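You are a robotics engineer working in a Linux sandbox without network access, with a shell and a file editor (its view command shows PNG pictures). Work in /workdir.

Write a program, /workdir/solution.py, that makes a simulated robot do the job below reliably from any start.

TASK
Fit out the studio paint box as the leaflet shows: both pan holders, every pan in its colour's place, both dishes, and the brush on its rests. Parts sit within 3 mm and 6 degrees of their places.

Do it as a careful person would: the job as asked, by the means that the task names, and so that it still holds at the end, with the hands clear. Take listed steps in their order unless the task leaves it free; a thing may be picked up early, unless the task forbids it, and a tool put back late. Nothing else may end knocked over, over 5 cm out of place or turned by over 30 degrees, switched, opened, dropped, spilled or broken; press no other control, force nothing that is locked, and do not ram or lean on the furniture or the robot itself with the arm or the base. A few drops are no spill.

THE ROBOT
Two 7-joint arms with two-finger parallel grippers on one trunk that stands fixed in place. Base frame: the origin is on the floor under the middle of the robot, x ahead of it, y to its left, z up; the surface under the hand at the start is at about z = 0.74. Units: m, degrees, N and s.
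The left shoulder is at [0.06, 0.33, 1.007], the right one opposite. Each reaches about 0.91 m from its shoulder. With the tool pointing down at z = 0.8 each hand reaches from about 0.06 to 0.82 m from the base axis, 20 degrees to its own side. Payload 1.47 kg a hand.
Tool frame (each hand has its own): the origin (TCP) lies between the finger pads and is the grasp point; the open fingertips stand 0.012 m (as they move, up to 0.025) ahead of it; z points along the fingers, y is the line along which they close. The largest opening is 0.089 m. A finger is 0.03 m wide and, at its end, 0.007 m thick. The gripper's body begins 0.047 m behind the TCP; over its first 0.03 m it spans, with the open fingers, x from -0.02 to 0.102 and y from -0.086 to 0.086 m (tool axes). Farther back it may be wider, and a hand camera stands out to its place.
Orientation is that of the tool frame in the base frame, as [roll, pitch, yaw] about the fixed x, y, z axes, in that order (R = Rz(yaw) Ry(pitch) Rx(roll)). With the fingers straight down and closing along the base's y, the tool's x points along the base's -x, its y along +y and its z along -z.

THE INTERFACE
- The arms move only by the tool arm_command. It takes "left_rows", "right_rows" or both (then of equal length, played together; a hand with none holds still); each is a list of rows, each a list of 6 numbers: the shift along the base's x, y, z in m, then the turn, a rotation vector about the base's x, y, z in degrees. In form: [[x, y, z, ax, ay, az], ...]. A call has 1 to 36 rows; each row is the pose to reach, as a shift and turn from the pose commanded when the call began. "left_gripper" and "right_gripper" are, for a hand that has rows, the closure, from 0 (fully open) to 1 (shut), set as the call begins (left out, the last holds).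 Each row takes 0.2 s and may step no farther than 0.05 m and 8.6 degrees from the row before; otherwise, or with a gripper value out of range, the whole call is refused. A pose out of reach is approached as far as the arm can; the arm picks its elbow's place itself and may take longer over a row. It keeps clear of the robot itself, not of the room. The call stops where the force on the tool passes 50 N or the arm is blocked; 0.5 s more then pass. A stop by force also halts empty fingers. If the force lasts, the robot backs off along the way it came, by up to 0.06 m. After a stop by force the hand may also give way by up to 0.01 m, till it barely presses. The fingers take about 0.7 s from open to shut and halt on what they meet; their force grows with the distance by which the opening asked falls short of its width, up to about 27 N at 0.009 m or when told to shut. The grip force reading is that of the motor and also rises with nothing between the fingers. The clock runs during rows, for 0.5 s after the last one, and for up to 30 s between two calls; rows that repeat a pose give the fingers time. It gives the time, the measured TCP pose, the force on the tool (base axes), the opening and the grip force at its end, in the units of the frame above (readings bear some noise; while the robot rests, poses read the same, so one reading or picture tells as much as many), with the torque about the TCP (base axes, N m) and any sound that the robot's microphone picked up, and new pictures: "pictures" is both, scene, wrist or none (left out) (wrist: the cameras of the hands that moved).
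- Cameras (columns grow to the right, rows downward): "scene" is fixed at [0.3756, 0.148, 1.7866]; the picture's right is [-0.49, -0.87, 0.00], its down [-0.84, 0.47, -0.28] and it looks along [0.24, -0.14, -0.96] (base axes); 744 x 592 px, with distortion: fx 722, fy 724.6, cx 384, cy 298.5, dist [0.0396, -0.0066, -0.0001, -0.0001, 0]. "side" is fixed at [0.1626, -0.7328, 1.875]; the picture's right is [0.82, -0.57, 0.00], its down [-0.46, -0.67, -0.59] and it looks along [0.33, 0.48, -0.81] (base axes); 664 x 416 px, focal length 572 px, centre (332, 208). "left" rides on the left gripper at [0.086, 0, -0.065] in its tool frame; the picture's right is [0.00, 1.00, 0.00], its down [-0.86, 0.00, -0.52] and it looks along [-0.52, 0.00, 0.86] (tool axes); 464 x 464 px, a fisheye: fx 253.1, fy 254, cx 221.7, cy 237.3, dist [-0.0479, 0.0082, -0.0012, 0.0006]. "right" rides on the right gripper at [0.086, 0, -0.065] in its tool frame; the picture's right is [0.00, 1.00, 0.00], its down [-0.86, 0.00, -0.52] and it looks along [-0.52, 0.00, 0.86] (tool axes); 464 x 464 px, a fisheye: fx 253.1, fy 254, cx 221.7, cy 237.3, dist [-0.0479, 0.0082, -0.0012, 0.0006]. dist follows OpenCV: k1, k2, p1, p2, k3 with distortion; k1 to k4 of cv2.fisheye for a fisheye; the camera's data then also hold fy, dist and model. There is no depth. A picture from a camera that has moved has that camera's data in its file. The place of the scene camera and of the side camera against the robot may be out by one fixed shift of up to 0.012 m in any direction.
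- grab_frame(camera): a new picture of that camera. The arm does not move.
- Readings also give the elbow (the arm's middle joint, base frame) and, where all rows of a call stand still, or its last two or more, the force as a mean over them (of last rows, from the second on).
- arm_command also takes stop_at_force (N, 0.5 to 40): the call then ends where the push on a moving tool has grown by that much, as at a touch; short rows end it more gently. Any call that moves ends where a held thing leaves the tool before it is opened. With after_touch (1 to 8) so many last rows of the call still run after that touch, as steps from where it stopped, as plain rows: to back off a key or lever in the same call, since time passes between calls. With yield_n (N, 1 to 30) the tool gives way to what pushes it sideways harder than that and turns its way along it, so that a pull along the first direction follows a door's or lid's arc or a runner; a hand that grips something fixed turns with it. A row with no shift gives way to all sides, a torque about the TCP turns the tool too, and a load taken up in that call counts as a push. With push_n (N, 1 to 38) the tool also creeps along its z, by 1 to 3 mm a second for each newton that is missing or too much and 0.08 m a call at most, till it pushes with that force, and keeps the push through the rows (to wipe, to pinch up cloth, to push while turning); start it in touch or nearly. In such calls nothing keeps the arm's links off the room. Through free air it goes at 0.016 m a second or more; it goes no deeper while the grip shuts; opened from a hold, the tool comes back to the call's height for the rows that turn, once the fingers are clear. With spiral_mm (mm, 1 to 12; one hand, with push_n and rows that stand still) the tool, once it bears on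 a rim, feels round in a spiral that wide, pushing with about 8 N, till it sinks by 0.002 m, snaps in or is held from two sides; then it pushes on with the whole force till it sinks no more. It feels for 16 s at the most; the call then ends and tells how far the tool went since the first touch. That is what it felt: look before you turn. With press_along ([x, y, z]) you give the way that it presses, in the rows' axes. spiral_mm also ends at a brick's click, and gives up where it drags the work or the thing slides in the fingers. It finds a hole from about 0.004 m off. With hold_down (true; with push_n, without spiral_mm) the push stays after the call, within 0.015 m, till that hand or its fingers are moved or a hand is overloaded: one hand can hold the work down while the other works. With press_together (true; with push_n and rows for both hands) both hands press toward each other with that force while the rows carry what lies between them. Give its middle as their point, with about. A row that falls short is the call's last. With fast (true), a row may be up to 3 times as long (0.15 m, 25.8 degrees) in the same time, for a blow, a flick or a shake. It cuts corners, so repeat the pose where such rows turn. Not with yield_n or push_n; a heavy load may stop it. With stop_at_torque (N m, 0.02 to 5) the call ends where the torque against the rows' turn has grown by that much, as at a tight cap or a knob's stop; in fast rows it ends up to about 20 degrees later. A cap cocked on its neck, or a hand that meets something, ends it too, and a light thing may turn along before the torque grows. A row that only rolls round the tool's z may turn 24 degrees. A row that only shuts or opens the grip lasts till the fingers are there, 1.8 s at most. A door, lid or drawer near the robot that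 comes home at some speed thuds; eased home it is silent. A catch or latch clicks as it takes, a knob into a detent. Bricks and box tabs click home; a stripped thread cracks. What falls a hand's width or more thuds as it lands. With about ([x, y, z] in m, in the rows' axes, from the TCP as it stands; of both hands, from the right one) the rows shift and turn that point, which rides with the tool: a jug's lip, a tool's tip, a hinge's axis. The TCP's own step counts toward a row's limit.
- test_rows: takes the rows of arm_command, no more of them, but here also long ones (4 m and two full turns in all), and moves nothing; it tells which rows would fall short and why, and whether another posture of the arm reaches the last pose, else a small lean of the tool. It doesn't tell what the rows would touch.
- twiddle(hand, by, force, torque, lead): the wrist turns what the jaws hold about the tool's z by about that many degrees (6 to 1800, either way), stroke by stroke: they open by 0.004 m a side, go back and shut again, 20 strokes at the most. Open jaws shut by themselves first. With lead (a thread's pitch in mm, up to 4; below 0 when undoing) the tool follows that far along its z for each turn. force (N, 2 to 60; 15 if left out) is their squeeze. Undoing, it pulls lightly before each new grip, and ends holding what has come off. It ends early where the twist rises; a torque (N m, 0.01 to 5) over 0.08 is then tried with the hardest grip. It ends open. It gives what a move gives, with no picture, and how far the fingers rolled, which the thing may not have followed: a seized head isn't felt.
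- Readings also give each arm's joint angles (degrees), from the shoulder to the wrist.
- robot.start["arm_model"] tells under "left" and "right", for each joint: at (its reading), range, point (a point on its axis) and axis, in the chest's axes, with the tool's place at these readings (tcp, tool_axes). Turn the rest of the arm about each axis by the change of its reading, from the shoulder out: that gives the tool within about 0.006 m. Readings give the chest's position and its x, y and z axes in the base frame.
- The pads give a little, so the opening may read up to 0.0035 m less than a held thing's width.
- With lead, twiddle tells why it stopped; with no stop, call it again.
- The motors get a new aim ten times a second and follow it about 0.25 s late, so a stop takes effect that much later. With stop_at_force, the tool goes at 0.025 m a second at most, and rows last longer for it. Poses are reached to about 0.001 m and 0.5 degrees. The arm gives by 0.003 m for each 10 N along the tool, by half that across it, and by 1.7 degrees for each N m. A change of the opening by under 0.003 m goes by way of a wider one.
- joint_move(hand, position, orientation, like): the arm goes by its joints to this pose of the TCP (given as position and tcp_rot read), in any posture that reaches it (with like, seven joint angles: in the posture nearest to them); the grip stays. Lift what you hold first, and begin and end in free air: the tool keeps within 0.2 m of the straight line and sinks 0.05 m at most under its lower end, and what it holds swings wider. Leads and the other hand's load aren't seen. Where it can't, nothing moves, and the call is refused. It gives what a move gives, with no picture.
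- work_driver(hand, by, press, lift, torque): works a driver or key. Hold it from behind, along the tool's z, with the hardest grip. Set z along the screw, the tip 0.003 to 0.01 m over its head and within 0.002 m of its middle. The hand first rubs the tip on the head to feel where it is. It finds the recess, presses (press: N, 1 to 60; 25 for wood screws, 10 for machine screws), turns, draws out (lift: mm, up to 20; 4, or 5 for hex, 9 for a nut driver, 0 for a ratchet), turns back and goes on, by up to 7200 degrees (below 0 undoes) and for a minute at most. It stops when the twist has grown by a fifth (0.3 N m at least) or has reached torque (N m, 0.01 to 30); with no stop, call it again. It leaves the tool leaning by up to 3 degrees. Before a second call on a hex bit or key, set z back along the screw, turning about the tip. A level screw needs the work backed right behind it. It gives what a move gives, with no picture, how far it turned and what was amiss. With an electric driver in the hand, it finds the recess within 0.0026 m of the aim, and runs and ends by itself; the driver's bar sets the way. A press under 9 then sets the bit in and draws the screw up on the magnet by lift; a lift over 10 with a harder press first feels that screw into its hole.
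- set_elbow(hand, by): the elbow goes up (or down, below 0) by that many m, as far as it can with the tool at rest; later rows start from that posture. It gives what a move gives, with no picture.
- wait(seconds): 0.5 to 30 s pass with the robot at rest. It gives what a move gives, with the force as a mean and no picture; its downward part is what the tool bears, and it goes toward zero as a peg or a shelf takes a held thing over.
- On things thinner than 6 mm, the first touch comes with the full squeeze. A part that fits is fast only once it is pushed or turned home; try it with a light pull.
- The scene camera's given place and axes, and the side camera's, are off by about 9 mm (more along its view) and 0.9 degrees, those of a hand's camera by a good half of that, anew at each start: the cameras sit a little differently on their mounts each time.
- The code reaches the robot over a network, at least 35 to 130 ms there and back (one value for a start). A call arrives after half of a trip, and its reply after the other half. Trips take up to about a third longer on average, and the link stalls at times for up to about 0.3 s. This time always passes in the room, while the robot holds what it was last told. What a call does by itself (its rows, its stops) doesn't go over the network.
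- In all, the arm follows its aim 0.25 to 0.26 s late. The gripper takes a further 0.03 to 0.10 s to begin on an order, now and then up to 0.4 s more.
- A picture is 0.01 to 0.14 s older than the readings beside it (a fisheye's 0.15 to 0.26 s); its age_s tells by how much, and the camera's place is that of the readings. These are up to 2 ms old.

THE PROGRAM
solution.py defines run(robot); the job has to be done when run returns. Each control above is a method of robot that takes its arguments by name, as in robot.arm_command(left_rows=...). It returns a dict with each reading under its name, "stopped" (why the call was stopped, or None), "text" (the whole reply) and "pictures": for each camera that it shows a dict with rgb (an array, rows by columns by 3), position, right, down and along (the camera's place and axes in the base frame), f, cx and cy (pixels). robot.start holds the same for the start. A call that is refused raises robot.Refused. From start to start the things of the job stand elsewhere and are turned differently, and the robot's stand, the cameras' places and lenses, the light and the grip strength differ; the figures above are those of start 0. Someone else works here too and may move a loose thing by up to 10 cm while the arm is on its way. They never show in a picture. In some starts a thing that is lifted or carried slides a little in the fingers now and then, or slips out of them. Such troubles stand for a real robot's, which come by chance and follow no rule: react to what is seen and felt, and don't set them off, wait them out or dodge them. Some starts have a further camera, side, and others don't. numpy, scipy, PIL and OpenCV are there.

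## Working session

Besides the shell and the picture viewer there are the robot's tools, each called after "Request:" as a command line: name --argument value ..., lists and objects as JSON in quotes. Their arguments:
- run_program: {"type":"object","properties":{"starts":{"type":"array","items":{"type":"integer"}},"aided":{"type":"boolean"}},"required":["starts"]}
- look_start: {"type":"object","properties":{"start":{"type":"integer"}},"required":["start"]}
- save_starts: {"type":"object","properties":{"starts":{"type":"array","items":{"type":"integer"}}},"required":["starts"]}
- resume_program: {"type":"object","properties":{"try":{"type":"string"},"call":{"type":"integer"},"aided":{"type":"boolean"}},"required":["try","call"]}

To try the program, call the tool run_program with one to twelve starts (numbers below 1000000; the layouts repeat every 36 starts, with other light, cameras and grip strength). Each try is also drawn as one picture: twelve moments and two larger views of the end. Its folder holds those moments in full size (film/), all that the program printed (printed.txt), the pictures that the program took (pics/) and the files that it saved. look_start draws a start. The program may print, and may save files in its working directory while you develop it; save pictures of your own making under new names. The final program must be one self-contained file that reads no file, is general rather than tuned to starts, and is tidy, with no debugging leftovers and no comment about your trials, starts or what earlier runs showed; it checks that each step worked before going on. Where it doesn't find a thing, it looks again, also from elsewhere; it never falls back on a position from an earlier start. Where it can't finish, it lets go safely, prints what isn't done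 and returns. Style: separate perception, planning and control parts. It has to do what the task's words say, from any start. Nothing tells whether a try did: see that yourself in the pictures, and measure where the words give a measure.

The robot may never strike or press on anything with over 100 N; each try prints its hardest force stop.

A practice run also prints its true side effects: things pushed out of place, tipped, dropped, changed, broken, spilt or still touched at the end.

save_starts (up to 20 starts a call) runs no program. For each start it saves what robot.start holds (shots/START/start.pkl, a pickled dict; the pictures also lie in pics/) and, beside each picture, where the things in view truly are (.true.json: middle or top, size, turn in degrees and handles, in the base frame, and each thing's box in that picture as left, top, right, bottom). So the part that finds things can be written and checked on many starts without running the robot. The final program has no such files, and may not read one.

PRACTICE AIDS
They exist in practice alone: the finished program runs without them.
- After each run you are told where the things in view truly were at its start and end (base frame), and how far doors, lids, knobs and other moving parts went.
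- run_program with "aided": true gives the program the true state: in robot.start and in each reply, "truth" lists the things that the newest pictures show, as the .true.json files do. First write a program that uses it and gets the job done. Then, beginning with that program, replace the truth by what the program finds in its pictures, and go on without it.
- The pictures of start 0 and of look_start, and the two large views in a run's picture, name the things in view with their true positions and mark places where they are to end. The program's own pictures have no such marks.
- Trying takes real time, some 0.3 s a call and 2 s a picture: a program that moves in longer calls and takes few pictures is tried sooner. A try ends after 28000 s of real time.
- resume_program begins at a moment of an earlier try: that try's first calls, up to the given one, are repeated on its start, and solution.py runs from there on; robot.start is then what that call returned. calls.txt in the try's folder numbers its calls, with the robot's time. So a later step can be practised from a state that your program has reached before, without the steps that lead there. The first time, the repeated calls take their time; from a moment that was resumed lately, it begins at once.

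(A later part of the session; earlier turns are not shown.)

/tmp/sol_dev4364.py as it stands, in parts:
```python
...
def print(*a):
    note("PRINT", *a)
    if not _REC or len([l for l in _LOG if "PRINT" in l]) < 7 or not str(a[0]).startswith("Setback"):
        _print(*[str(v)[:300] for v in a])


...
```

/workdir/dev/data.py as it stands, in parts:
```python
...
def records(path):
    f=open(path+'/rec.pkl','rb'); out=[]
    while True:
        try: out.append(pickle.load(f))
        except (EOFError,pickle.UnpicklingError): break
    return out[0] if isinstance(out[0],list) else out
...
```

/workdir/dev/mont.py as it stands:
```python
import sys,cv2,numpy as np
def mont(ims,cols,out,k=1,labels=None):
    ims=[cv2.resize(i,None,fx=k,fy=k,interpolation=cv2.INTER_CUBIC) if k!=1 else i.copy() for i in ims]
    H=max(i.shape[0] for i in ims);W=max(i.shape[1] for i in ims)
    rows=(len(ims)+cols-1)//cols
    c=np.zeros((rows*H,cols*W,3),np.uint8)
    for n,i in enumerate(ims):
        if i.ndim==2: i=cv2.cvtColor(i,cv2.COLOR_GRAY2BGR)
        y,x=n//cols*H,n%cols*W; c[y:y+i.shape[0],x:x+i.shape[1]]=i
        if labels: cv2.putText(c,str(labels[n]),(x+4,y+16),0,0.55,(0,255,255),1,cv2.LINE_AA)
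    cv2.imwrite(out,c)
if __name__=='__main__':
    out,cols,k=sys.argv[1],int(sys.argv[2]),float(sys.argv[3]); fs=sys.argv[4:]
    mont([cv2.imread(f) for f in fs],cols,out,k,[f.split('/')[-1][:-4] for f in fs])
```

View /workdir/runs/011_start21/film.png

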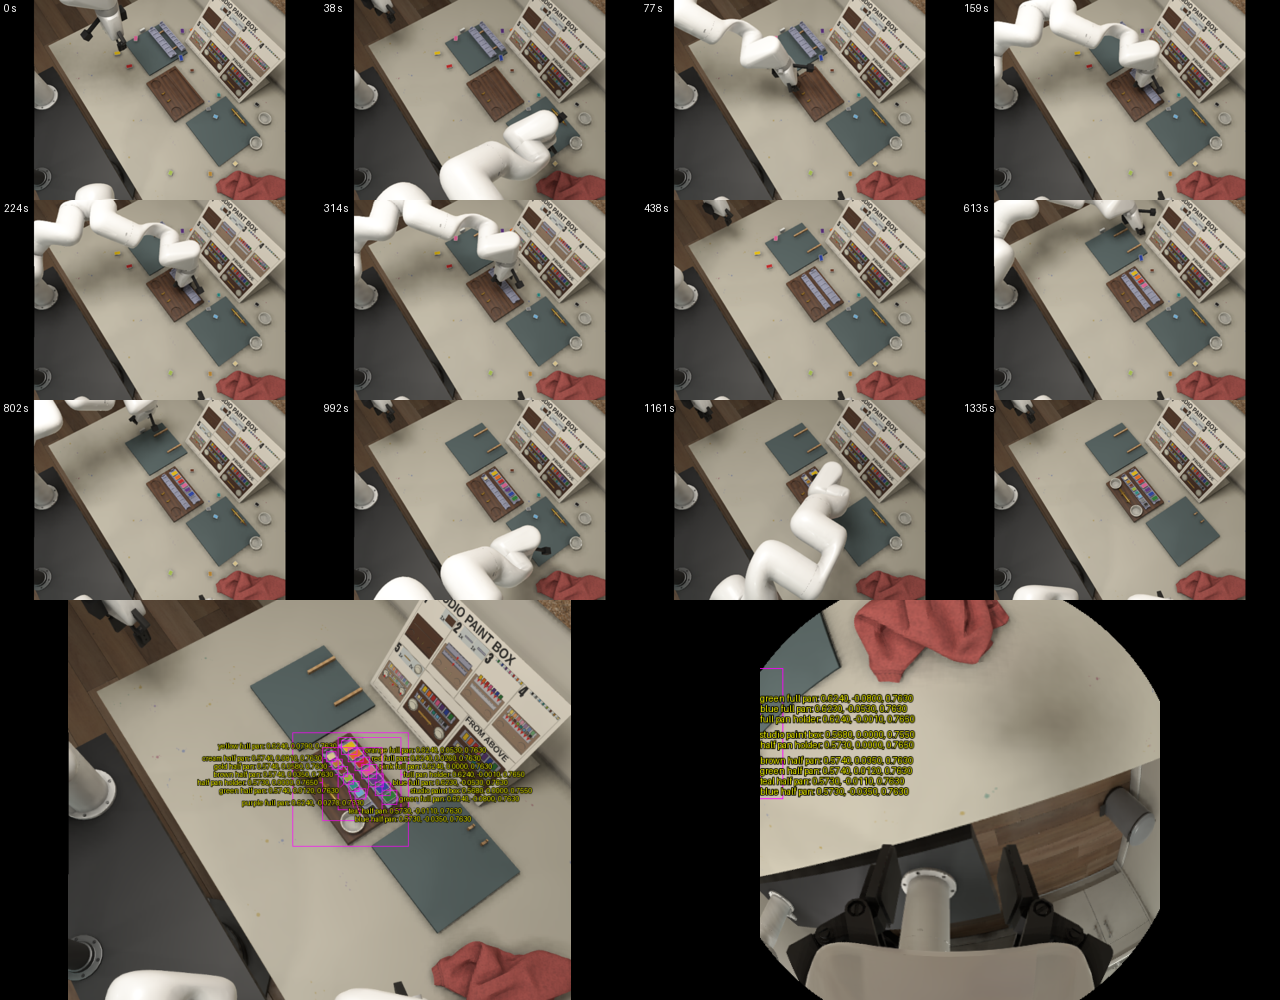

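```bash
cd /workdir/dev && cat calls.py; cat > forces.py <<'E'
from data import *
run,a,b=sys.argv[1],int(sys.argv[2]),int(sys.argv[3])
log=records(glob.glob('/workdir/runs/'+run)[0])
for n in range(a,b+1):
    name,kw,rep=log[n]
    h='left' if 'left_rows' in kw or kw.get('hand')=='left' else 'right'
    if 'refused' in rep: print(n,name,rep); continue
    rows=kw.get(h+'_rows',[[0]*6])
    print(n,name[:3],h[0],len(rows),np.round(np.array(rows[-1])*[1e3,1e3,1e3,1,1,1],1),'g%.2f'%kw.get(h+'_gripper',-1),'p',np.round(np.array(rep[h+'_position'])*1e3,1),'r',rep[h+'_tcp_rot'],'F',rep[h+'_ft_force'],'M',rep[h+'_moment'],'w%.1f'%(rep[h+'_gripper_width']*1e3),'t%.0f'%rep['time_s'],(rep['stopped'] or '')[:int(sys.argv[4]) if len(sys.argv)>4 else 60])
E
python forces.py 011_start21 38 60 200; python forces.py 011_start21 205 215
```

```text
from data import *
log=records(sys.argv[1]); a,b=int(sys.argv[2]),int(sys.argv[3])
cmd={h:tool(log[0][2],h) for h in S.SIDES}
for n,(name,kw,r) in enumerate(log):
    if n==0 or 'refused' in r: continue
    h=kw.get('hand') or [s for s in S.SIDES if s+'_rows' in kw][0]
    T=tool(r,h); row=np.array(kw[h+'_rows'][-1]) if h+'_rows' in kw else None
    cmd[h]=T if row is None or r['stopped'] else S.nudge(cmd[h],row[:3],row[3:])
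    if a<=n<=b:
        print(n,h[0],len(kw.get(h+'_rows',[])),'row',None if row is None else np.round(row[:3]*1000,1),'pos',np.round(S.origin(T)*1000,1),'err',np.round((S.origin(T)-S.origin(cmd[h]))*1000,1),np.round(S.turn_of(T@S.inverse(cmd[h])),2),'w%.1f'%(r[h+'_gripper_width']*1000),'F',np.round(r[h+'_ft_force'],0),'t%.0f'%r['time_s'],(r['stopped'] or '')[:25], np.round(r[h+'_joint angles']).astype(int) if len(sys.argv)>4 else '')
38 arm l 28 [ -2.1  21.8 -23.3  -1.5  13.  165.7] g0.41 p [678.4 262.  829.7] r [-180.0, -0.2, -89.9] F [0.3, -0.3, 0.0] M [0.0, 0.01, 0.0] w51.8 t120 
39 arm l 6 [  0.    0.3 -42.9   0.    0.    0. ] g-1.00 p [678.  261.8 786.9] r [-180.0, -0.2, -89.9] F [0.3, 0.0, 1.0] M [0.02, -0.01, 0.0] w51.8 t123 
40 arm l 1 [ 0.  0.  0. -0. -0. -0.] g1.00 p [678.1 261.9 786.9] r [-180.0, -0.2, -89.9] F [-0.3, -0.1, 0.4] M [0.02, 0.01, 0.02] w38.0 t125 
41 arm l 10 [-5.190e+01 -2.623e+02  3.700e+01 -1.000e-01  0.000e+00 -0.000e+00] g-1.00 p [628.7   0.9 825.6] r [-179.9, -0.2, -90.4] F [0.0, -0.4, -0.7] M [0.05, -0.01, -0.03] w38.0 t127 
42 arm l 6 [ -2.6  -1.  -37.5   0.    0.1   0.3] g-1.00 p [ 6.238e+02 -6.000e-01  7.871e+02] r [180.0, -0.2, -89.8] F [0.0, -0.2, -0.5] M [0.02, 0.02, -0.01] w38.0 t130 
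43 arm l 5 [ 2.3  0.5 -8.  -0.  -0.  -0.3] g-1.00 p [624.4  -1.2 785.8] r [-180.0, -0.2, -89.9] F [0.4, 0.2, 1.2] M [-0.04, 0.01, 0.02] w38.0 t131 stopped in row 3 (left hand): the force on the tool changed by as much as was asked; the commanded pose now lies on the row's line, as far along as the tool got
44 arm l 2 [ 1.7  1.1  2.5  0.   0.  -0.2] g-1.00 p [ 6.258e+02 -3.000e-01  7.878e+02] r [-180.0, -0.2, -90.4] F [0.9, 0.0, 0.1] M [-0.01, -0.01, 0.0] w38.0 t132 
45 arm l 6 [ 0.1  0.1 -9.  -0.   0.   0.1] g-1.00 p [ 6.258e+02 -4.000e-01  7.861e+02] r [-180.0, -0.2, -90.3] F [-0.1, 0.3, 0.5] M [-0.01, 0.0, 0.01] w38.0 t133 stopped in row 3 (left hand): the force on the tool changed by as much as was asked; the commanded pose now lies on the row's line, as far along as the tool got
46 arm l 2 [ 0.3 -0.5  2.5  0.   0.   0.2] g-1.00 p [ 6.259e+02 -7.000e-01  7.879e+02] r [179.9, -0.2, -89.8] F [0.2, 0.5, 0.2] M [-0.08, 0.0, 0.01] w38.0 t134 
47 arm l 6 [ 0.1 -0.1 -9.2  0.  -0.  -0.2] g-1.00 p [626.3  -1.1 785.4] r [179.9, -0.3, -89.9] F [-0.9, 0.3, 0.7] M [-0.1, 0.01, -0.06] w38.0 t135 stopped in row 5 (left hand): the force on the tool changed by as much as was asked; the commanded pose now lies on the row's line, as far along as the tool got
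48 arm l 2 [-0.2  1.8  2.7  0.1 -0.1 -0.2] g-1.00 p [626.4   2.3 787.3] r [-179.9, 0.1, -90.4] F [0.3, 0.6, -0.7] M [0.01, 0.0, 0.01] w38.0 t136 
49 arm l 5 [-0.2 -0.8 -8.6 -0.1  0.1  0.1] g-1.00 p [626.3   1.1 785.7] r [-179.9, 0.1, -90.4] F [0.4, -1.1, -1.1] M [0.0, 0.02, 0.01] w38.0 t138 stopped in row 3 (left hand): the force on the tool changed by as much as was asked; the commanded pose now lies on the row's line, as far along as the tool got
50 arm l 2 [-0.9 -1.2  2.5 -0.3  0.1  0.3] g-1.00 p [6.252e+02 1.000e-01 7.890e+02] r [179.9, -0.3, -89.9] F [-0.3, -0.7, -0.4] M [0.0, 0.02, 0.01] w38.0 t138 
51 arm l 6 [ 0.1 -0.1 -9.5  0.  -0.1 -0.1] g-1.00 p [6.254e+02 2.000e-01 7.852e+02] r [179.9, -0.3, -89.9] F [0.3, 0.3, -0.5] M [-0.02, -0.02, 0.03] w38.0 t140 stopped in row 4 (left hand): the force on the tool changed by as much as was asked; the commanded pose now lies on the row's line, as far along as the tool got
52 arm l 2 [ 1.4 -0.3  2.9  0.1 -0.1 -0.2] g-1.00 p [ 6.264e+02 -5.000e-01  7.884e+02] r [179.9, -0.3, -90.4] F [0.4, 0.4, -0.4] M [-0.02, 0.0, 0.01] w38.0 t141 
53 arm l 6 [ 0.2  0.2 -9.2  0.  -0.1  0.1] g-1.00 p [ 6.269e+02 -6.000e-01  7.859e+02] r [179.9, -0.2, -90.4] F [0.0, -0.4, 0.5] M [0.06, -0.01, -0.01] w38.0 t142 stopped in row 5 (left hand): the force on the tool changed by as much as was asked; the commanded pose now lies on the row's line, as far along as the tool got
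54 arm l 2 [-0.8 -1.1  2.5 -0.  -0.1  0.3] g-1.00 p [625.3  -1.6 787.6] r [-179.7, -0.5, -89.9] F [0.5, 0.4, -0.6] M [0.01, 0.0, 0.03] w38.0 t143 
55 arm l 6 [ 0.4 -0.1 -8.9  0.2  0.1 -0.1] g-1.00 p [625.5  -1.3 784.9] r [-179.7, -0.4, -90.0] F [0.1, 0.1, -0.6] M [0.01, 0.0, 0.01] w38.0 t145 stopped in row 5 (left hand): the force on the tool changed by as much as was asked; the commanded pose now lies on the row's line, as far along as the tool got
56 arm l 2 [ 0.6  2.8  3.2  0.2  0.3 -0.1] g-1.00 p [625.9   1.1 787.3] r [179.9, -0.2, -90.0] F [-0.1, -0.9, 0.0] M [-0.02, 0.01, 0.03] w38.0 t146 
57 arm l 5 [ 0.1  0.2 -8.6 -0.  -0.  -0.1] g-1.00 p [625.6   1.  784.9] r [179.8, 0.3, -90.1] F [0.0, 0.0, -0.6] M [0.0, -0.02, 0.03] w38.0 t147 stopped in row 4 (left hand): the force on the tool changed by as much as was asked; the commanded pose now lies on the row's line, as far along as the tool got
58 arm l 2 [-0.5 -2.1  3.2 -0.5 -0.2 -0. ] g-1.00 p [ 6.257e+02 -3.000e-01  7.901e+02] r [180.0, -0.4, -90.2] F [-0.4, -0.3, -0.5] M [0.0, -0.04, -0.01] w38.0 t148 
59 arm l 6 [ -0.3  -0.4 -10.    0.1  -0.    0. ] g-1.00 p [ 6.256e+02 -5.000e-01  7.853e+02] r [-180.0, -0.4, -90.1] F [-0.1, 0.4, 0.1] M [-0.03, 0.03, -0.01] w38.0 t150 stopped in row 4 (left hand): the force on the tool changed by as much as was asked; the commanded pose now lies on the row's line, as far along as the tool got
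60 arm l 2 [ 1.5  1.4  2.8  0.2 -0.  -0. ] g-1.00 p [626.8  -0.  788.7] r [180.0, -0.4, -90.2] F [0.1, 0.0, -0.4] M [-0.01, -0.02, -0.02] w38.0 t150 
205 arm l 4 [-0.8 -5.5 38.2 -0.1  0.   0.1] g-1.00 p [623.7  -1.7 823.7] r [-179.9, -0.1, -90.3] F [-0.1, -0.7, 0.3] M [0.01, -0.03, 0.0] w37.9 t385 
206 arm l 6 [ -0.3  -0.4 -35.9   0.    0.   -0.1] g-1.00 p [623.7  -1.4 788.8] r [-180.0, -0.1, -90.3] F [-0.2, -0.8, 0.5] M [0.02, -0.05, 0.01] w37.9 t387 
207 arm l 6 [ 0.  -0.  -9.1  0.  -0.  -0. ] g-1.00 p [625.1  -1.4 785.8] r [-179.9, -0.1, -90.3] F [0.7, 0.8, -0.4] M [-0.04, 0.01, 0.01] w37.9 t388 stopped in row 4 (left hand): the force on the tool changed 
208 arm l 2 [-1.1 -0.3  2.5  0.   0.1 -0.1] g-1.00 p [623.2  -1.8 788. ] r [-179.9, -0.1, -90.3] F [-1.1, 0.7, -0.2] M [0.0, 0.01, -0.02] w37.9 t389 
209 arm l 6 [ 0.4  0.1 -9.1  0.   0.  -0. ] g-1.00 p [623.8  -2.3 785.7] r [179.9, -0.1, -90.6] F [-0.5, -0.5, -0.3] M [-0.11, -0.04, 0.02] w37.9 t391 stopped in row 4 (left hand): the force on the tool changed 
210 arm l 2 [ 0.2 -0.2  2.5 -0.  -0.1  0.2] g-1.00 p [623.5  -2.6 787.1] r [179.8, 0.0, -90.6] F [-0.1, 0.5, 0.1] M [-0.03, -0.04, 0.03] w37.9 t392 
211 arm l 5 [ 0.2  0.1 -8.6 -0.1 -0.1  0.1] g-1.00 p [623.7  -3.  785.5] r [179.9, -0.1, -90.6] F [-0.1, -0.1, 0.5] M [-0.02, -0.02, 0.0] w37.9 t393 stopped in row 4 (left hand): the force on the tool changed 
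212 arm l 2 [ 0.3  2.1  2.6 -0.  -0.1  0.2] g-1.00 p [ 6.238e+02 -5.000e-01  7.882e+02] r [179.9, -0.1, -90.1] F [0.0, 0.5, -0.6] M [0.0, -0.01, -0.02] w37.9 t394 
213 arm l 6 [ 0.1 -0.2 -9.1 -0.  -0.  -0.1] g-1.00 p [624.   -1.2 782.4] r [179.9, 0.0, -90.1] F [-0.4, 0.0, -0.5] M [-0.01, 0.0, -0.01] w37.9 t396 stopped in row 6 (left hand): the force on the tool changed 
214 arm l 1 [ 0.  0.  0. -0. -0.  0.] g0.51 p [624.   -1.2 782.3] r [179.9, 0.0, -90.1] F [-0.8, 0.7, -0.3] M [-0.01, -0.01, 0.0] w43.8 t397 
215 arm l 6 [ 0.  0. 43.  0. -0.  0.] g-1.00 p [6.237e+02 1.000e-01 8.250e+02] r [179.9, -0.1, -90.1] F [0.1, 0.0, 0.2] M [0.03, 0.01, 0.03] w43.8 t399 
```

```bash
cd /workdir/runs && for s in 1 2 3 5 9 13 14 21; do echo "== $s: pecks per carry"; awk '/ carry /{if(name)printf "%s:%s ", name, h; name=$0; sub(/.*-> /,"",name); sub(/ w[0-9].*/,"",name); gsub(/ pan /,"",name); sub(/\[.*/,"",name); h=""; n=0} / insert /{n++; z=$7; sub(/\|.*/,"",z); if(n<=4)h=h sprintf("%.1f,",-z); else if(n==5) h=h "..."; last=n} END{print name":"h}' 011_start$s/log.txt; done
```

```text
== 1: pecks per carry
fullholder:3.7,3.0,4.1,1.2, halfholder:0.5, full1:1.9,1.8,1.7,2.0,... full1:4.6,4.4,4.2,4.7,... full1:4.1,4.0,4.0,4.2,... full1:3.8,3.8,3.8,3.7,... full1:3.9,4.0,4.0,3.6,... full1:4.2,4.2,4.1,4.2,... full1:4.0,4.0,3.8,3.9,... aside: full2:-0.0, full3:-0.1, full4:0.9, full5:1.5, full6:0.1, full7:0.6,
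== 2: pecks per carry
fullholder:0.8, halfholder:4.8,4.7,1.3, full1:-0.2, full2:4.1,0.7, full3: full3:0.2, full4:0.4, full5:-0.0, full6:1.2, full7:1.5, half1:0.1, half2:3.9,1.6, half3:0.2, half4:0.2, half5:0.1, half6:0.1, half7:4.1,0.3, half8:1.2, dish 1:0.4, dish 2:0.5, brush:0.9, half6:
== 3: pecks per carry
fullholder:4.0,0.9, halfholder:3.4,4.1,2.5,3.0,... halfholder:2.9,1.7, full1:-0.0, aside: full2:1.0, full3:2.4,2.4,2.2,2.3,... full3:3.7,3.7,3.7,3.9,... full3:3.6,3.8,3.7,3.5,... full3:3.9,4.0,3.9,4.4,... full3:4.2,3.8,3.9,4.0,... full3:4.1,3.8,3.9,3.8,... full3:3.5,3.7,3.5,3.9,... full4:0.1, full5:1.0, full6:-0.4, full7:2.6,2.6,2.6,2.7,... full7:4.0,4.0,4.1,4.0,...
== 5: pecks per carry
fullholder:4.1,4.2,3.5,4.3,... halfholder:4.2,4.1,4.2,1.1, full1:0.1, full2:-0.0, aside: full3:0.0, full4:1.2, full5:-0.2, full6:0.4, full7:-0.3, half1:0.1, half2: half2:0.4, half3:-0.0, half4:0.2, half5:1.1, half6:0.1, half7:0.2, half8:0.7, dish 1:-0.1, dish 2:-0.8, brush:0.1, brush:0.3,
== 9: pecks per carry
fullholder:1.8,4.0,3.2,3.8,... fullholder:4.7,1.7, halfholder:4.2,3.1,3.9,5.0,... halfholder:0.8, full1:0.2, aside: full2: full2:0.0, aside: full3:2.6,2.4,2.3,2.6,... full3:4.0,3.9,3.9,3.9,... full3:3.8,3.9,3.8,3.9,... full3:3.8,3.6,3.8,3.7,... full3:3.8,3.7,3.8,3.9,... full3:3.7,3.8,4.0,3.8,... full5:-0.1,
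== 13: pecks per carry
fullholder:2.8,3.7,2.6,4.4,... aside:
== 14: pecks per carry
fullholder:4.8,0.8, aside:
== 21: pecks per carry
fullholder:4.7,5.0,4.3,4.6,... fullholder:5.3,2.1,4.2,4.5,... fullholder:2.7,2.5,3.0,3.1,... fullholder:2.3,2.0,4.8,3.0,... fullholder:4.7,4.6,4.4,1.3, halfholder:5.0,4.7,1.4, full1:0.0, aside: full2:0.7, full3:3.9,-0.1, full4:-0.2, aside: full5:0.3, aside: aside: full6:-0.0, aside: full7:-0.1, aside: half1:2.8,-0.1, half2: half2:0.1, half3:0.8, half4:0.3, half5:-0.3, half6:0.9, half7:-0.3, aside: half8:0.3, dish 1:1.2, aside: dish 2:-0.4, brush:-0.6,
```

```bash
cd /workdir/runs && grep -n "" 011_start1/log.txt | sed -n '/carry left <full pan 7/,+48p' | cut -c1-150 | head -70; echo; grep -v '^   ' 011_start3/log.txt | sed -n '/-> full pan 3/,+26p' | cut -c1-150 | head -32
```

```text
76:81 carry left <full pan 751.3,86.2,744.2 y-17 l0 q0.80> -> full pan 1 w30/44 lean18 cost0.84 tip[-6.   0.   1.5]
77:83 track full pan [-0.8 -0.3 0.0|0.0 0.0 -0.0] 0.53
78:85 held [0.1 -0.0 -1.0|-0.0 -0.1 0.0] 29.90
79:86 track full pan holder [-0.4 -0.5 0.0|0.0 0.0 -0.1] 0.98
80:88 insert 0 0 [1.0 0.1 -1.9|0.1 0.1 0.0]
81:90 insert 0 0 [1.2 0.0 -1.8|0.1 0.0 0.0]
82:92 insert 0.80 0 [1.5 0.3 -1.7|-0.2 0.0 -0.1]
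83:94 insert -0.80 0 [0.1 0.2 -2.0|-0.2 -0.1 -0.1]
84:96 insert 0 0.70 [1.0 0.3 -1.8|0.3 -0.1 0.1]
85:98 insert 0 -0.70 [0.3 -0.7 -2.1|-0.1 0.4 -0.1]
86:100 insert 1.60 0 [2.6 -0.2 -2.6|-0.1 -0.1 -0.1]
87:102 insert -1.60 0 [-0.7 0.2 -4.8|0.4 -0.2 0.1]
88:104 insert 1 1 [2.9 1.3 -3.5|-0.2 -0.1 -0.1]
89:106 insert -1 -1 [-0.7 -0.5 -4.5|-0.1 0.3 -0.1]
90:108 insert 1 -1 [3.2 -1.4 -3.3|-0.1 -0.2 -0.1]
91:110 insert -1 1 [-0.3 1.1 -4.4|0.2 0.2 0.1]
92:112 insert 2.60 0 [4.3 -0.1 -3.0|0.1 -0.3 0.1]
93:114 insert -2.60 0 [-1.3 0.2 -4.8|-0.4 0.3 -0.1]
94:116 insert 3.70 0 [4.5 -0.1 -2.8|0.1 -0.3 0.1]
95:118 insert -3.70 0 [-2.4 0.3 -5.2|0.2 0.2 0.1]
96:123 confirm full pan 1 False 3 [1.9 -0.7 2.7|-0.8 -15.2 0.5] 0.68
97:123 paint <full pan 536.3,-22.2,766.2 y-3 l0 q0.59> 1.28 0.11
98:123 again <full pan 533.2,-23.2,766.5 y-3 l0 q0.80> <full pan 536.3,-22.2,766.2 y-3 l0 q0.59>
99:123 carry left <full pan 536.3,-22.2,766.2 y-3 l0 q0.59> -> full pan 1 w30/44 lean0 cost0.12 tip[ 0. -0.  0.]
100:124 track full pan [1.9 -0.4 0.0|0.0 0.0 1.1] 0.58
101:126 held [-0.9 0.0 0.3|-0.0 -0.2 0.0] 30.00
102:127 track full pan holder [-0.3 0.3 0.0|0.0 0.0 0.1] 0.96
103:129 insert 0 0 [-0.5 -0.5 -4.6|0.1 -0.0 -0.1]
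104:131 insert 0 0 [0.6 0.2 -4.4|0.1 -0.0 -0.1]
105:133 insert 0.80 0 [0.8 -0.3 -4.2|-0.4 -0.0 0.4]
106:135 insert -0.80 0 [-0.7 0.2 -4.7|0.1 -0.0 -0.1]
107:137 insert 0 0.70 [0.3 0.7 -4.5|0.1 -0.0 -0.1]
108:139 insert 0 -0.70 [-1.0 -0.6 -4.7|0.1 -0.1 -0.1]
109:141 insert 1.60 0 [2.1 0.4 -4.3|0.1 -0.1 -0.1]
110:143 insert -1.60 0 [-1.7 -0.0 -5.0|-0.1 0.3 0.2]
111:145 insert 1 1 [1.0 0.4 -4.4|-0.2 -0.2 0.2]
112:147 insert -1 -1 [-0.6 -0.6 -4.5|0.1 0.1 -0.3]
113:149 insert 1 -1 [0.6 -0.7 -4.5|0.1 0.1 0.2]
114:151 insert -1 1 [-0.4 0.4 -4.7|0.1 0.1 0.2]
115:153 insert 2.60 0 [2.2 -0.1 -4.3|-0.5 -0.3 -0.4]
116:155 insert -2.60 0 [-2.2 0.0 -5.2|0.4 0.1 0.1]
117:157 insert 3.70 0 [3.7 -0.0 -4.1|-0.1 0.2 0.1]
118:159 insert -3.70 0 [-2.6 -0.4 -5.5|-0.0 -0.3 0.1]
119:164 confirm full pan 1 False 3 [5.0 0.2 3.2|0.3 -18.2 -0.2] 0.71
120:164 paint <full pan 533.4,-22.7,766.2 y-8 l0 q0.59> 1.25 0.11
121:164 again <full pan 534.1,-22.2,767.8 y-3 l0 q0.59> <full pan 533.4,-22.7,766.2 y-8 l0 q0.59>
122:164 carry left <full pan 533.4,-22.7,766.2 y-8 l0 q0.59> -> full pan 1 w30/44 lean0 cost0.12 tip[ 0. -0.  0.]
123:165 track full pan [1.8 -0.4 0.0|0.0 0.0 2.9] 0.59
124:167 held [0.8 0.0 -0.9|0.0 -0.1 0.0] 30.10
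263:404 carry left <full pan 745.0,165.7,744.2 y70 l0 q0.74> -> full pan 5 w30/36 lean6 cost1.52 tip[ 9.  -0.   1.5]
264:405 track full pan [0.1 -0.5 0.0|0.0 0.0 -0.1] 0.59
265:407 held [0.0 0.0 -0.9|0.0 0.2 -0.0] 30.10
266:408 track full pan holder [0.3 0.1 0.0|0.0 0.0 0.0] 0.89
267:410 insert 0 0 [-0.4 0.7 -1.5|0.0 0.0 -0.1]
268:412 tint full pan 5 [0.46 0.43 0.41 0.23 0.05 0.19 0.37]
269:412 confirm full pan 5 True 1 [0.3 0.2 0.0|0.0 0.0 -0.2] 0.61
270:412 carry left <full pan 451.7,478.8,744.2 y26 l0 q0.74> -> full pan 6 w30/44 lean0 cost0.11 tip[ 3. -0.  0.]
271:413 track full pan [0.0 -1.7 0.0|0.0 0.0 2.0] 0.55
272:415 held [-1.3 0.0 0.1|0.0 0.3 -0.0] 30.00
273:416 track full pan holder [0.1 0.3 0.0|0.0 0.0 -0.0] 0.94
274:418 insert 0 0 [0.4 -0.8 -0.1|0.1 0.0 -0.0]
275:420 tint full pan 6 [0.57 0.58 0.57 0.37 0.17 0.05 0.38]
276:420 confirm full pan 6 True 1 [-0.5 -0.2 0.0|0.0 0.0 -0.4] 0.56
277:420 carry left <full pan 674.9,60.4,744.2 y110 l0 q0.84> -> full pan 7 w30/44 lean0 cost0.11 tip[3. 0. 0.]
278:421 track full pan [0.2 0.1 0.0|0.0 0.0 0.9] 0.67
279:423 held [0.3 -0.0 0.4|-0.0 0.0 0.0] 30.20
280:424 track full pan holder [0.3 -0.4 0.0|0.0 0.0 -0.2] 0.83
281:426 insert 0 0 [0.2 0.2 -0.6|-0.1 -0.1 0.1]
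282:428 tint full pan 7 [0.38 0.47 0.53 0.42 0.37 0.4  0.04]
283:428 confirm full pan 7 True 1 [-0.5 0.8 0.0|0.0 0.0 -0.2] 0.52

151 carry left <full pan 397.4,198.2,743.7 y180 l0 q0.80> -> full pan 3 w30/44 lean0 cost0.12 tip[-3.  0.  0.]
152 track full pan [-0.0 -0.3 0.0|0.0 0.0 -2.9] 0.58
154 held [-0.3 0.0 0.4|0.0 -0.0 0.0] 30.00
155 track full pan holder [0.4 0.1 0.0|0.0 0.0 0.1] 1.00
157 insert 0 0 [0.6 0.2 -2.4|0.1 0.2 0.0]
159 insert 0 0 [0.3 -0.8 -2.4|-0.2 -0.2 0.0]
161 insert 0.80 0 [0.7 0.1 -2.2|0.1 0.2 0.0]
163 insert -0.80 0 [-0.0 0.1 -2.3|-0.2 -0.2 -0.4]
165 insert 0 0.70 [-0.3 0.8 -2.4|0.1 0.2 0.1]
167 insert 0 -0.70 [0.5 -0.6 -2.4|0.1 -0.2 0.0]
169 insert 1.60 0 [1.3 0.1 -2.2|-0.2 0.1 0.0]
171 insert -1.60 0 [-1.1 -0.1 -6.1|0.1 -0.3 0.0]
173 insert 1 1 [0.9 0.9 -2.6|0.1 0.4 0.0]
175 insert -1 -1 [-0.7 -2.2 -6.4|0.1 -0.3 0.0]
177 insert 1 -1 [1.4 -0.5 -2.4|-0.1 -0.0 -0.3]
179 insert -1 1 [-0.4 1.3 -2.3|-0.0 0.1 0.1]
181 insert 2.60 0 [0.6 0.4 -2.3|-0.1 -0.1 -0.4]
183 insert -2.60 0 [-0.6 0.4 -2.3|-0.2 -0.1 0.1]
185 insert 3.70 0 [2.8 -0.1 -6.2|0.2 0.3 0.1]
187 insert -3.70 0 [-3.7 -0.6 -6.4|0.1 -0.2 0.1]
192 confirm full pan 3 False 3 [-1.8 -0.0 2.8|0.3 14.1 -2.0] 0.60
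192 paint <full pan 625.8,27.5,765.7 y88 l0 q0.60> 1.90 0.11
192 again <full pan 626.6,31.3,768.1 y90 l0 q0.80> <full pan 625.8,27.5,765.7 y88 l0 q0.60>
192 carry left <full pan 625.8,27.5,765.7 y88 l0 q0.60> -> full pan 3 w30/44 lean0 cost0.11 tip[-3.  0.  0.]
193 track full pan [-0.2 1.0 0.0|0.0 0.0 -0.6] 0.65
195 held [-1.0 0.0 0.9|0.0 0.1 -0.0] 30.00
196 track full pan holder [-0.6 0.7 0.0|0.0 0.0 0.0] 0.94
233 carry left <full pan 624.7,29.4,765.7 y89 l0 q0.62> -> full pan 3 w30/44 lean0 cost0.14 tip[-6.  0.  0.]
234 track full pan [0.2 2.0 0.0|0.0 0.0 2.0] 0.66
236 held [0.4 -0.0 0.3|-0.0 0.1 -0.0] 30.00
237 track full pan holder [0.1 -0.8 0.0|0.0 0.0 0.1] 0.98
239 insert 0 0 [0.3 0.2 -3.6|-0.1 -0.2 0.3]
```

```bash
cd /workdir/runs && cat > ../dev/lg.sh <<'E'
#!/bin/sh
# lg.sh RUN from to : log lines between call numbers, without scenes/pecks
awk -v a=$2 -v b=$3 '/^[0-9]/ && $1>=a && $1<=b' /workdir/runs/$1/log.txt | grep -v "^[0-9]* \(${4:-insert\|paint\|tint\|scene}\)" | cut -c1-170
E
chmod +x ../dev/lg.sh; ../dev/lg.sh 011_start13 70 140;  echo; ../dev/lg.sh 011_start2 290 420 'insert\|paint\|scene\|confirm [a-z ]*[0-9]* True 5'
```

```text
86 box box [0.2 -0.2 0.0|0.0 0.0 0.1] 0.96
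86 confirm full pan holder True 5 [-0.5 -0.3 0.1|-0.0 0.1 0.0] 0.97
86 PRINT Setback: no way was found to fill: half pan holder.
113 PRINT Setback: the left hand stopped short: out of reach.
132 box box [-0.2 0.5 0.0|0.0 0.0 0.1] 0.98
132 confirm full pan holder True 5 [-0.5 -0.4 0.6|-0.1 0.1 0.1] 0.97
132 PRINT Setback: no way was found to fill: half pan holder.
133 PRINT Not done: half pan holder, full pan 1, full pan 2, full pan 3, full pan 4, full pan 5, full pan 6, full pan 7, half pan 1, half pan 2, half pan 3, half pan 4, h

308 box box [-0.1 0.2 0.0|0.0 0.0 0.1] 0.69
308 tint full pan 1 [0.02 0.18 0.31 0.32 0.47 0.6  0.35]
308 tint full pan 2 [0.14 0.04 0.16 0.27 0.45 0.62 0.45]
308 tint full pan 3 [0.3  0.14 0.01 0.23 0.42 0.6  0.54]
308 tint full pan 4 [0.32 0.27 0.25 0.03 0.18 0.36 0.39]
308 tint full pan 5 [0.46 0.44 0.42 0.21 0.01 0.17 0.37]
308 tint full pan 6 [0.6  0.61 0.6  0.39 0.19 0.01 0.4 ]
308 tint full pan 7 [0.37 0.49 0.56 0.43 0.38 0.41 0.03]
308 tint half pan 1 [0.03 0.2  0.19 0.19 0.28 0.23 0.11 0.2 ]
308 tint half pan 2 [0.18 0.02 0.16 0.15 0.45 0.42 0.28 0.29]
308 tint half pan 3 [0.18 0.12 0.03 0.23 0.41 0.37 0.22 0.21]
308 tint half pan 4 [0.16 0.15 0.23 0.01 0.36 0.36 0.24 0.27]
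308 tint half pan 5 [0.31 0.46 0.39 0.37 0.02 0.11 0.21 0.24]
308 confirm half pan 6 False 5 [-0.1 -2.6 0.4|-3.6 -4.5 -0.2] 0.85
308 tint half pan 8 [0.21 0.29 0.18 0.28 0.23 0.22 0.11 0.01]
308 tint half pan 7 [0.13 0.28 0.2  0.26 0.2  0.15 0.01 0.12]
311 confirm half pan 6 False 3 [0.1 -0.4 2.5|0.3 -0.3 -0.7] 0.68
311 again <half pan 487.3,-81.8,761.7 y-174 l0 q0.30> <half pan 487.1,-81.8,765.7 y-176 l0 q0.61>
311 carry right <half pan 487.1,-81.8,765.7 y-176 l0 q0.61> -> half pan 6 w19/33 lean18 cost1.08 tip[6.  0.  1.5]
312 track half pan [2.8 2.5 0.0|0.0 0.0 1.2] 0.60
314 held [-0.6 0.0 0.8|0.0 -0.1 -0.0] 0.00
314 PRINT Setback: the fingers do not hold the half pan as they should.
335 box box [-0.5 4.2 0.0|0.0 0.0 -0.9] 0.69
335 tint full pan 1 [0.02 0.18 0.31 0.33 0.47 0.6  0.35]
335 tint full pan 2 [0.14 0.03 0.16 0.27 0.45 0.61 0.45]
335 tint full pan 3 [0.29 0.13 0.01 0.22 0.4  0.58 0.52]
335 tint full pan 4 [0.32 0.27 0.25 0.03 0.18 0.35 0.38]
335 tint full pan 5 [0.46 0.44 0.42 0.21 0.01 0.18 0.37]
335 tint full pan 6 [0.6  0.6  0.59 0.38 0.18 0.01 0.4 ]
335 tint full pan 7 [0.37 0.48 0.55 0.42 0.38 0.41 0.02]
335 tint half pan 1 [0.02 0.2  0.19 0.19 0.28 0.23 0.11 0.2 ]
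335 tint half pan 2 [0.18 0.02 0.16 0.15 0.45 0.42 0.28 0.29]
335 tint half pan 3 [0.18 0.12 0.02 0.23 0.4  0.36 0.21 0.2 ]
335 tint half pan 4 [0.16 0.15 0.23 0.01 0.36 0.36 0.25 0.27]
335 tint half pan 5 [0.32 0.47 0.41 0.38 0.03 0.12 0.23 0.25]
335 confirm half pan 5 True 4 [-0.8 -0.1 1.3|0.3 -1.2 -0.0] 0.70
335 tint half pan 8 [0.21 0.29 0.18 0.27 0.23 0.22 0.11 0.  ]
335 confirm half pan 7 False 5 [-0.1 -0.4 1.1|-3.5 -6.1 1.0] 0.66
338 tint half pan 7 [0.19 0.27 0.17 0.26 0.22 0.21 0.09 0.02]
338 confirm half pan 7 True 3 [-0.3 -1.0 0.9|-0.8 0.1 -0.3] 0.52
338 PRINT Setback: no way was found to fill: half pan 6.
384 box box [-0.6 0.3 0.0|0.0 0.0 -0.2] 0.75
384 tint full pan 1 [0.02 0.18 0.3  0.31 0.45 0.59 0.33]
384 tint full pan 2 [0.15 0.03 0.16 0.27 0.45 0.62 0.45]
384 tint full pan 3 [0.31 0.14 0.02 0.24 0.43 0.61 0.55]
384 tint full pan 4 [0.32 0.27 0.25 0.03 0.19 0.36 0.39]
384 tint full pan 5 [0.46 0.44 0.42 0.21 0.02 0.18 0.37]
384 tint full pan 6 [0.58 0.59 0.58 0.37 0.17 0.02 0.38]
384 tint full pan 7 [0.37 0.49 0.56 0.44 0.4  0.43 0.03]
384 confirm half pan 1 False 5 [0.9 1.2 0.4|8.5 -2.3 1.2] 0.86
384 tint half pan 2 [0.16 0.03 0.14 0.14 0.42 0.4  0.25 0.27]
384 tint half pan 3 [0.17 0.12 0.03 0.23 0.4  0.36 0.21 0.2 ]
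384 tint half pan 4 [0.15 0.15 0.22 0.03 0.35 0.35 0.23 0.26]
384 tint half pan 5 [0.31 0.45 0.39 0.37 0.02 0.11 0.21 0.24]
384 tint half pan 8 [0.21 0.28 0.18 0.27 0.23 0.22 0.11 0.  ]
384 tint half pan 7 [0.14 0.28 0.19 0.26 0.2  0.15 0.01 0.1 ]
386 PRINT Setback: the left hand stopped short: out of reach.
405 box box [0.5 -0.3 0.0|0.0 0.0 0.1] 0.75
405 tint full pan 1 [0.02 0.19 0.31 0.33 0.47 0.61 0.35]
405 tint full pan 2 [0.14 0.03 0.16 0.26 0.44 0.61 0.45]
405 tint full pan 3 [0.29 0.12 0.01 0.21 0.4  0.58 0.52]
405 tint full pan 4 [0.32 0.27 0.26 0.04 0.18 0.35 0.38]
405 tint full pan 5 [0.47 0.44 0.42 0.21 0.02 0.18 0.37]
405 tint full pan 6 [0.6  0.6  0.59 0.38 0.18 0.01 0.4 ]
405 tint full pan 7 [0.36 0.48 0.55 0.42 0.38 0.41 0.02]
405 tint half pan 2 [0.18 0.02 0.16 0.15 0.45 0.42 0.28 0.3 ]
405 tint half pan 3 [0.18 0.12 0.03 0.23 0.4  0.37 0.21 0.2 ]
405 tint half pan 4 [0.16 0.15 0.23 0.02 0.36 0.36 0.24 0.27]
405 tint half pan 5 [0.33 0.47 0.41 0.39 0.03 0.12 0.23 0.26]
405 confirm half pan 5 True 4 [-0.7 -0.1 0.7|-0.0 0.3 -0.2] 0.70
405 tint half pan 8 [0.22 0.29 0.18 0.28 0.23 0.22 0.12 0.01]
405 tint half pan 7 [0.14 0.28 0.21 0.26 0.2  0.14 0.02 0.12]
409 again <half pan 726.9,223.7,752.7 y130 l0 q0.39> <half pan 721.7,222.3,752.7 y54 l0 q0.25>
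409 PRINT Setback: no way was found to fill: half pan 1, half pan 6.
410 PRINT Not done: half pan 1, half pan 6
```

```bash
cd /workdir/dev && ./lg.sh 011_start13 34 70 'paint\|scene'; python forces.py 011_start13 60 67 100;  ./lg.sh 011_start14 34 66 'paint\|scene'; sed -n '/^86 scene/,/missing/p' ../runs/011_start13/log.txt | grep -v ' pan [0-9]'
```

```text
34 box box [-0.0 0.0 0.0|0.0 0.0 -0.0] 0.98
37 again <full pan holder 728.0,212.0,763.1 y90 l0 q0.71> <full pan holder 728.0,212.2,762.8 y90 l0 q0.77>
37 carry left <full pan holder 728.0,212.2,762.8 y90 l0 q0.77> -> full pan holder w38/52 lean0 cost0.13 tip[0. 0. 0.]
38 track full pan holder [0.4 -0.1 0.0|0.0 0.0 0.0] 0.90
40 held [0.6 0.0 0.9|0.0 -0.1 0.0] 38.00
41 track box [-0.2 0.0 0.0|0.0 0.0 -0.0] 0.93
43 insert 0 0 [0.5 -0.1 -2.8|-0.1 0.3 -0.2]
45 insert 0 0 [0.1 -0.2 -3.7|0.1 -0.4 0.2]
47 insert 0.80 0 [1.5 -0.2 -2.6|-0.1 0.4 -0.2]
49 insert -0.80 0 [-1.7 0.9 -4.4|-0.1 -0.4 -0.2]
51 insert 0 0.70 [-0.3 0.1 -4.4|0.2 0.2 0.3]
53 insert 0 -0.70 [0.2 -0.8 -1.8|-0.2 0.1 -0.1]
55 confirm full pan holder True 1 [-0.0 -0.8 0.0|0.0 0.0 0.0] 0.94
58 again <half pan holder 789.8,212.0,763.1 y90 l0 q0.71> <half pan holder 789.8,212.0,763.4 y90 l0 q0.74>
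58 carry left <half pan holder 789.8,212.0,763.4 y90 l0 q0.74> -> aside[370.0 0.0 744.5|-0.0 -0.0 -90.7] w27/42 lean8 cost2.25 tip[-0. -0.  0.]
59 track half pan holder [0.0 0.1 0.0|0.0 0.0 0.1] 0.83
61 held [1.8 0.0 2.4|0.0 -0.2 -0.0] 0.10
61 PRINT Setback: the fingers do not hold the half pan holder as they should.
67 PRINT Setback: the left hand stopped short: out of reach.
60 arm l 7 [  1.2  -1.6 -44.5   0.2  -0.   -0.1] g-1.00 p [787.4 210.9 788. ] r [172.1, -0.1, 89.7] F [0.1, 0.1, -0.3] M [0.01, 0.0, -0.04] w41.9 t162 
61 arm l 1 [ 0.  0.  0. -0. -0. -0.] g1.00 p [788.3 210.3 791. ] r [171.9, -0.2, 89.7] F [0.6, -0.7, 4.3] M [0.03, 0.0, -0.01] w0.1 t164 
62 arm l 1 [0. 0. 0. 0. 0. 0.] g0.91 p [788.  210.4 790.6] r [171.6, -0.1, 89.7] F [-0.2, -0.6, 3.3] M [-0.03, -0.04, -0.01] w8.0 t165 
63 arm l 4 [-0.1  0.1 42.8 -0.1 -0.1 -0. ] g-1.00 p [788.3 210.9 831.4] r [171.8, -0.2, 89.7] F [-0.2, -0.7, 0.1] M [0.0, 0.0, -0.02] w8.0 t166 
64 arm l 14 [-396.7  284.9   73.6    5.4    6.9  -63.6] g0.30 p [389.1 494.1 903. ] r [-179.9, -0.7, 25.9] F [-0.1, 0.3, 0.6] M [-0.03, -0.01, 0.01] w61.7 t170 
65 arm l 7 [   2.6 -188.5    3.5   -0.    -0.3  -30.8] g0.30 p [394.1 307.1 906.5] r [-179.9, -1.3, -4.7] F [-0.9, 0.4, -0.8] M [0.0, 0.01, -0.04] w61.7 t172 
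66 arm l 7 [   2.5 -193.5    0.     0.     0.3  -28.6] g0.30 p [392.8 112.2 907.1] r [180.0, -0.9, -33.4] F [0.4, -0.6, -0.2] M [0.02, 0.0, 0.0] w61.7 t174 
67 arm l 7 [165.3  10.1  -6.4  -4.8  -8.9  10.3] g0.30 p [564.  125.  901.4] r [179.9, -10.9, -23.2] F [-0.3, -0.5, -0.6] M [0.0, -0.01, -0.02] w61.7 t176 
34 box box [-0.0 -0.1 0.0|0.0 0.0 -0.0] 0.98
37 again <full pan holder 728.0,212.4,762.6 y90 l0 q0.73> <full pan holder 727.8,212.1,762.8 y90 l0 q0.77>
37 carry left <full pan holder 727.8,212.1,762.8 y90 l0 q0.77> -> full pan holder w38/52 lean0 cost0.10 tip[0. 0. 0.]
38 track full pan holder [0.3 0.5 0.0|0.0 0.0 0.1] 0.84
40 held [0.7 -0.0 0.8|-0.0 0.2 -0.0] 38.00
41 track box [-0.4 -0.0 0.0|0.0 0.0 -0.2] 0.92
43 insert 0 0 [0.0 0.8 -4.8|-0.2 -0.0 0.1]
45 insert 0 0 [-0.6 -0.3 -0.8|0.2 0.1 -0.1]
47 confirm full pan holder True 1 [-1.0 0.4 0.0|0.0 0.0 0.2] 0.97
50 again <half pan holder 789.7,212.4,763.2 y90 l0 q0.72> <half pan holder 789.8,212.5,762.8 y90 l0 q0.75>
50 carry left <half pan holder 789.8,212.5,762.8 y90 l0 q0.75> -> aside[340.0 -30.0 744.3|0.0 0.0 10.7] w27/42 lean8 cost2.26 tip[-0. -0.  0.]
51 track half pan holder [-0.3 -0.8 0.0|0.0 0.0 0.0] 0.85
53 held [-0.4 0.0 3.3|0.0 0.0 -0.0] 0.00
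53 PRINT Setback: the fingers do not hold the half pan holder as they should.
86 scene 
   brush <brush 781.7,-311.7,757.9 y-90 l0 q0.87>
   dish 1 <dish 714.9,-322.0,759.6 y-11 l0 q0.78>
   dish 2 <dish 756.6,-2.0,750.1 y-4 l0 q0.69>
   - <cradle 781.7,-311.7,746.9 y-90 l0 q1.00>
   - <strip 760.8,272.0,754.2 y90 l0 q0.84>
   - <strip 761.1,152.1,754.0 y90 l0 q0.84>
   - <mat 690.1,-311.9,743.8 y-0 l0 q0.94>
   - <mat 690.2,211.9,743.8 y-0 l0 q0.78>
   - <box 529.6,-41.3,757.3 y89 l0 q0.98>
   - <leaflet 828.7,-30.6,739.3 y-90 l0 q0.96>
   missing ['half pan holder'] clutter 187
```

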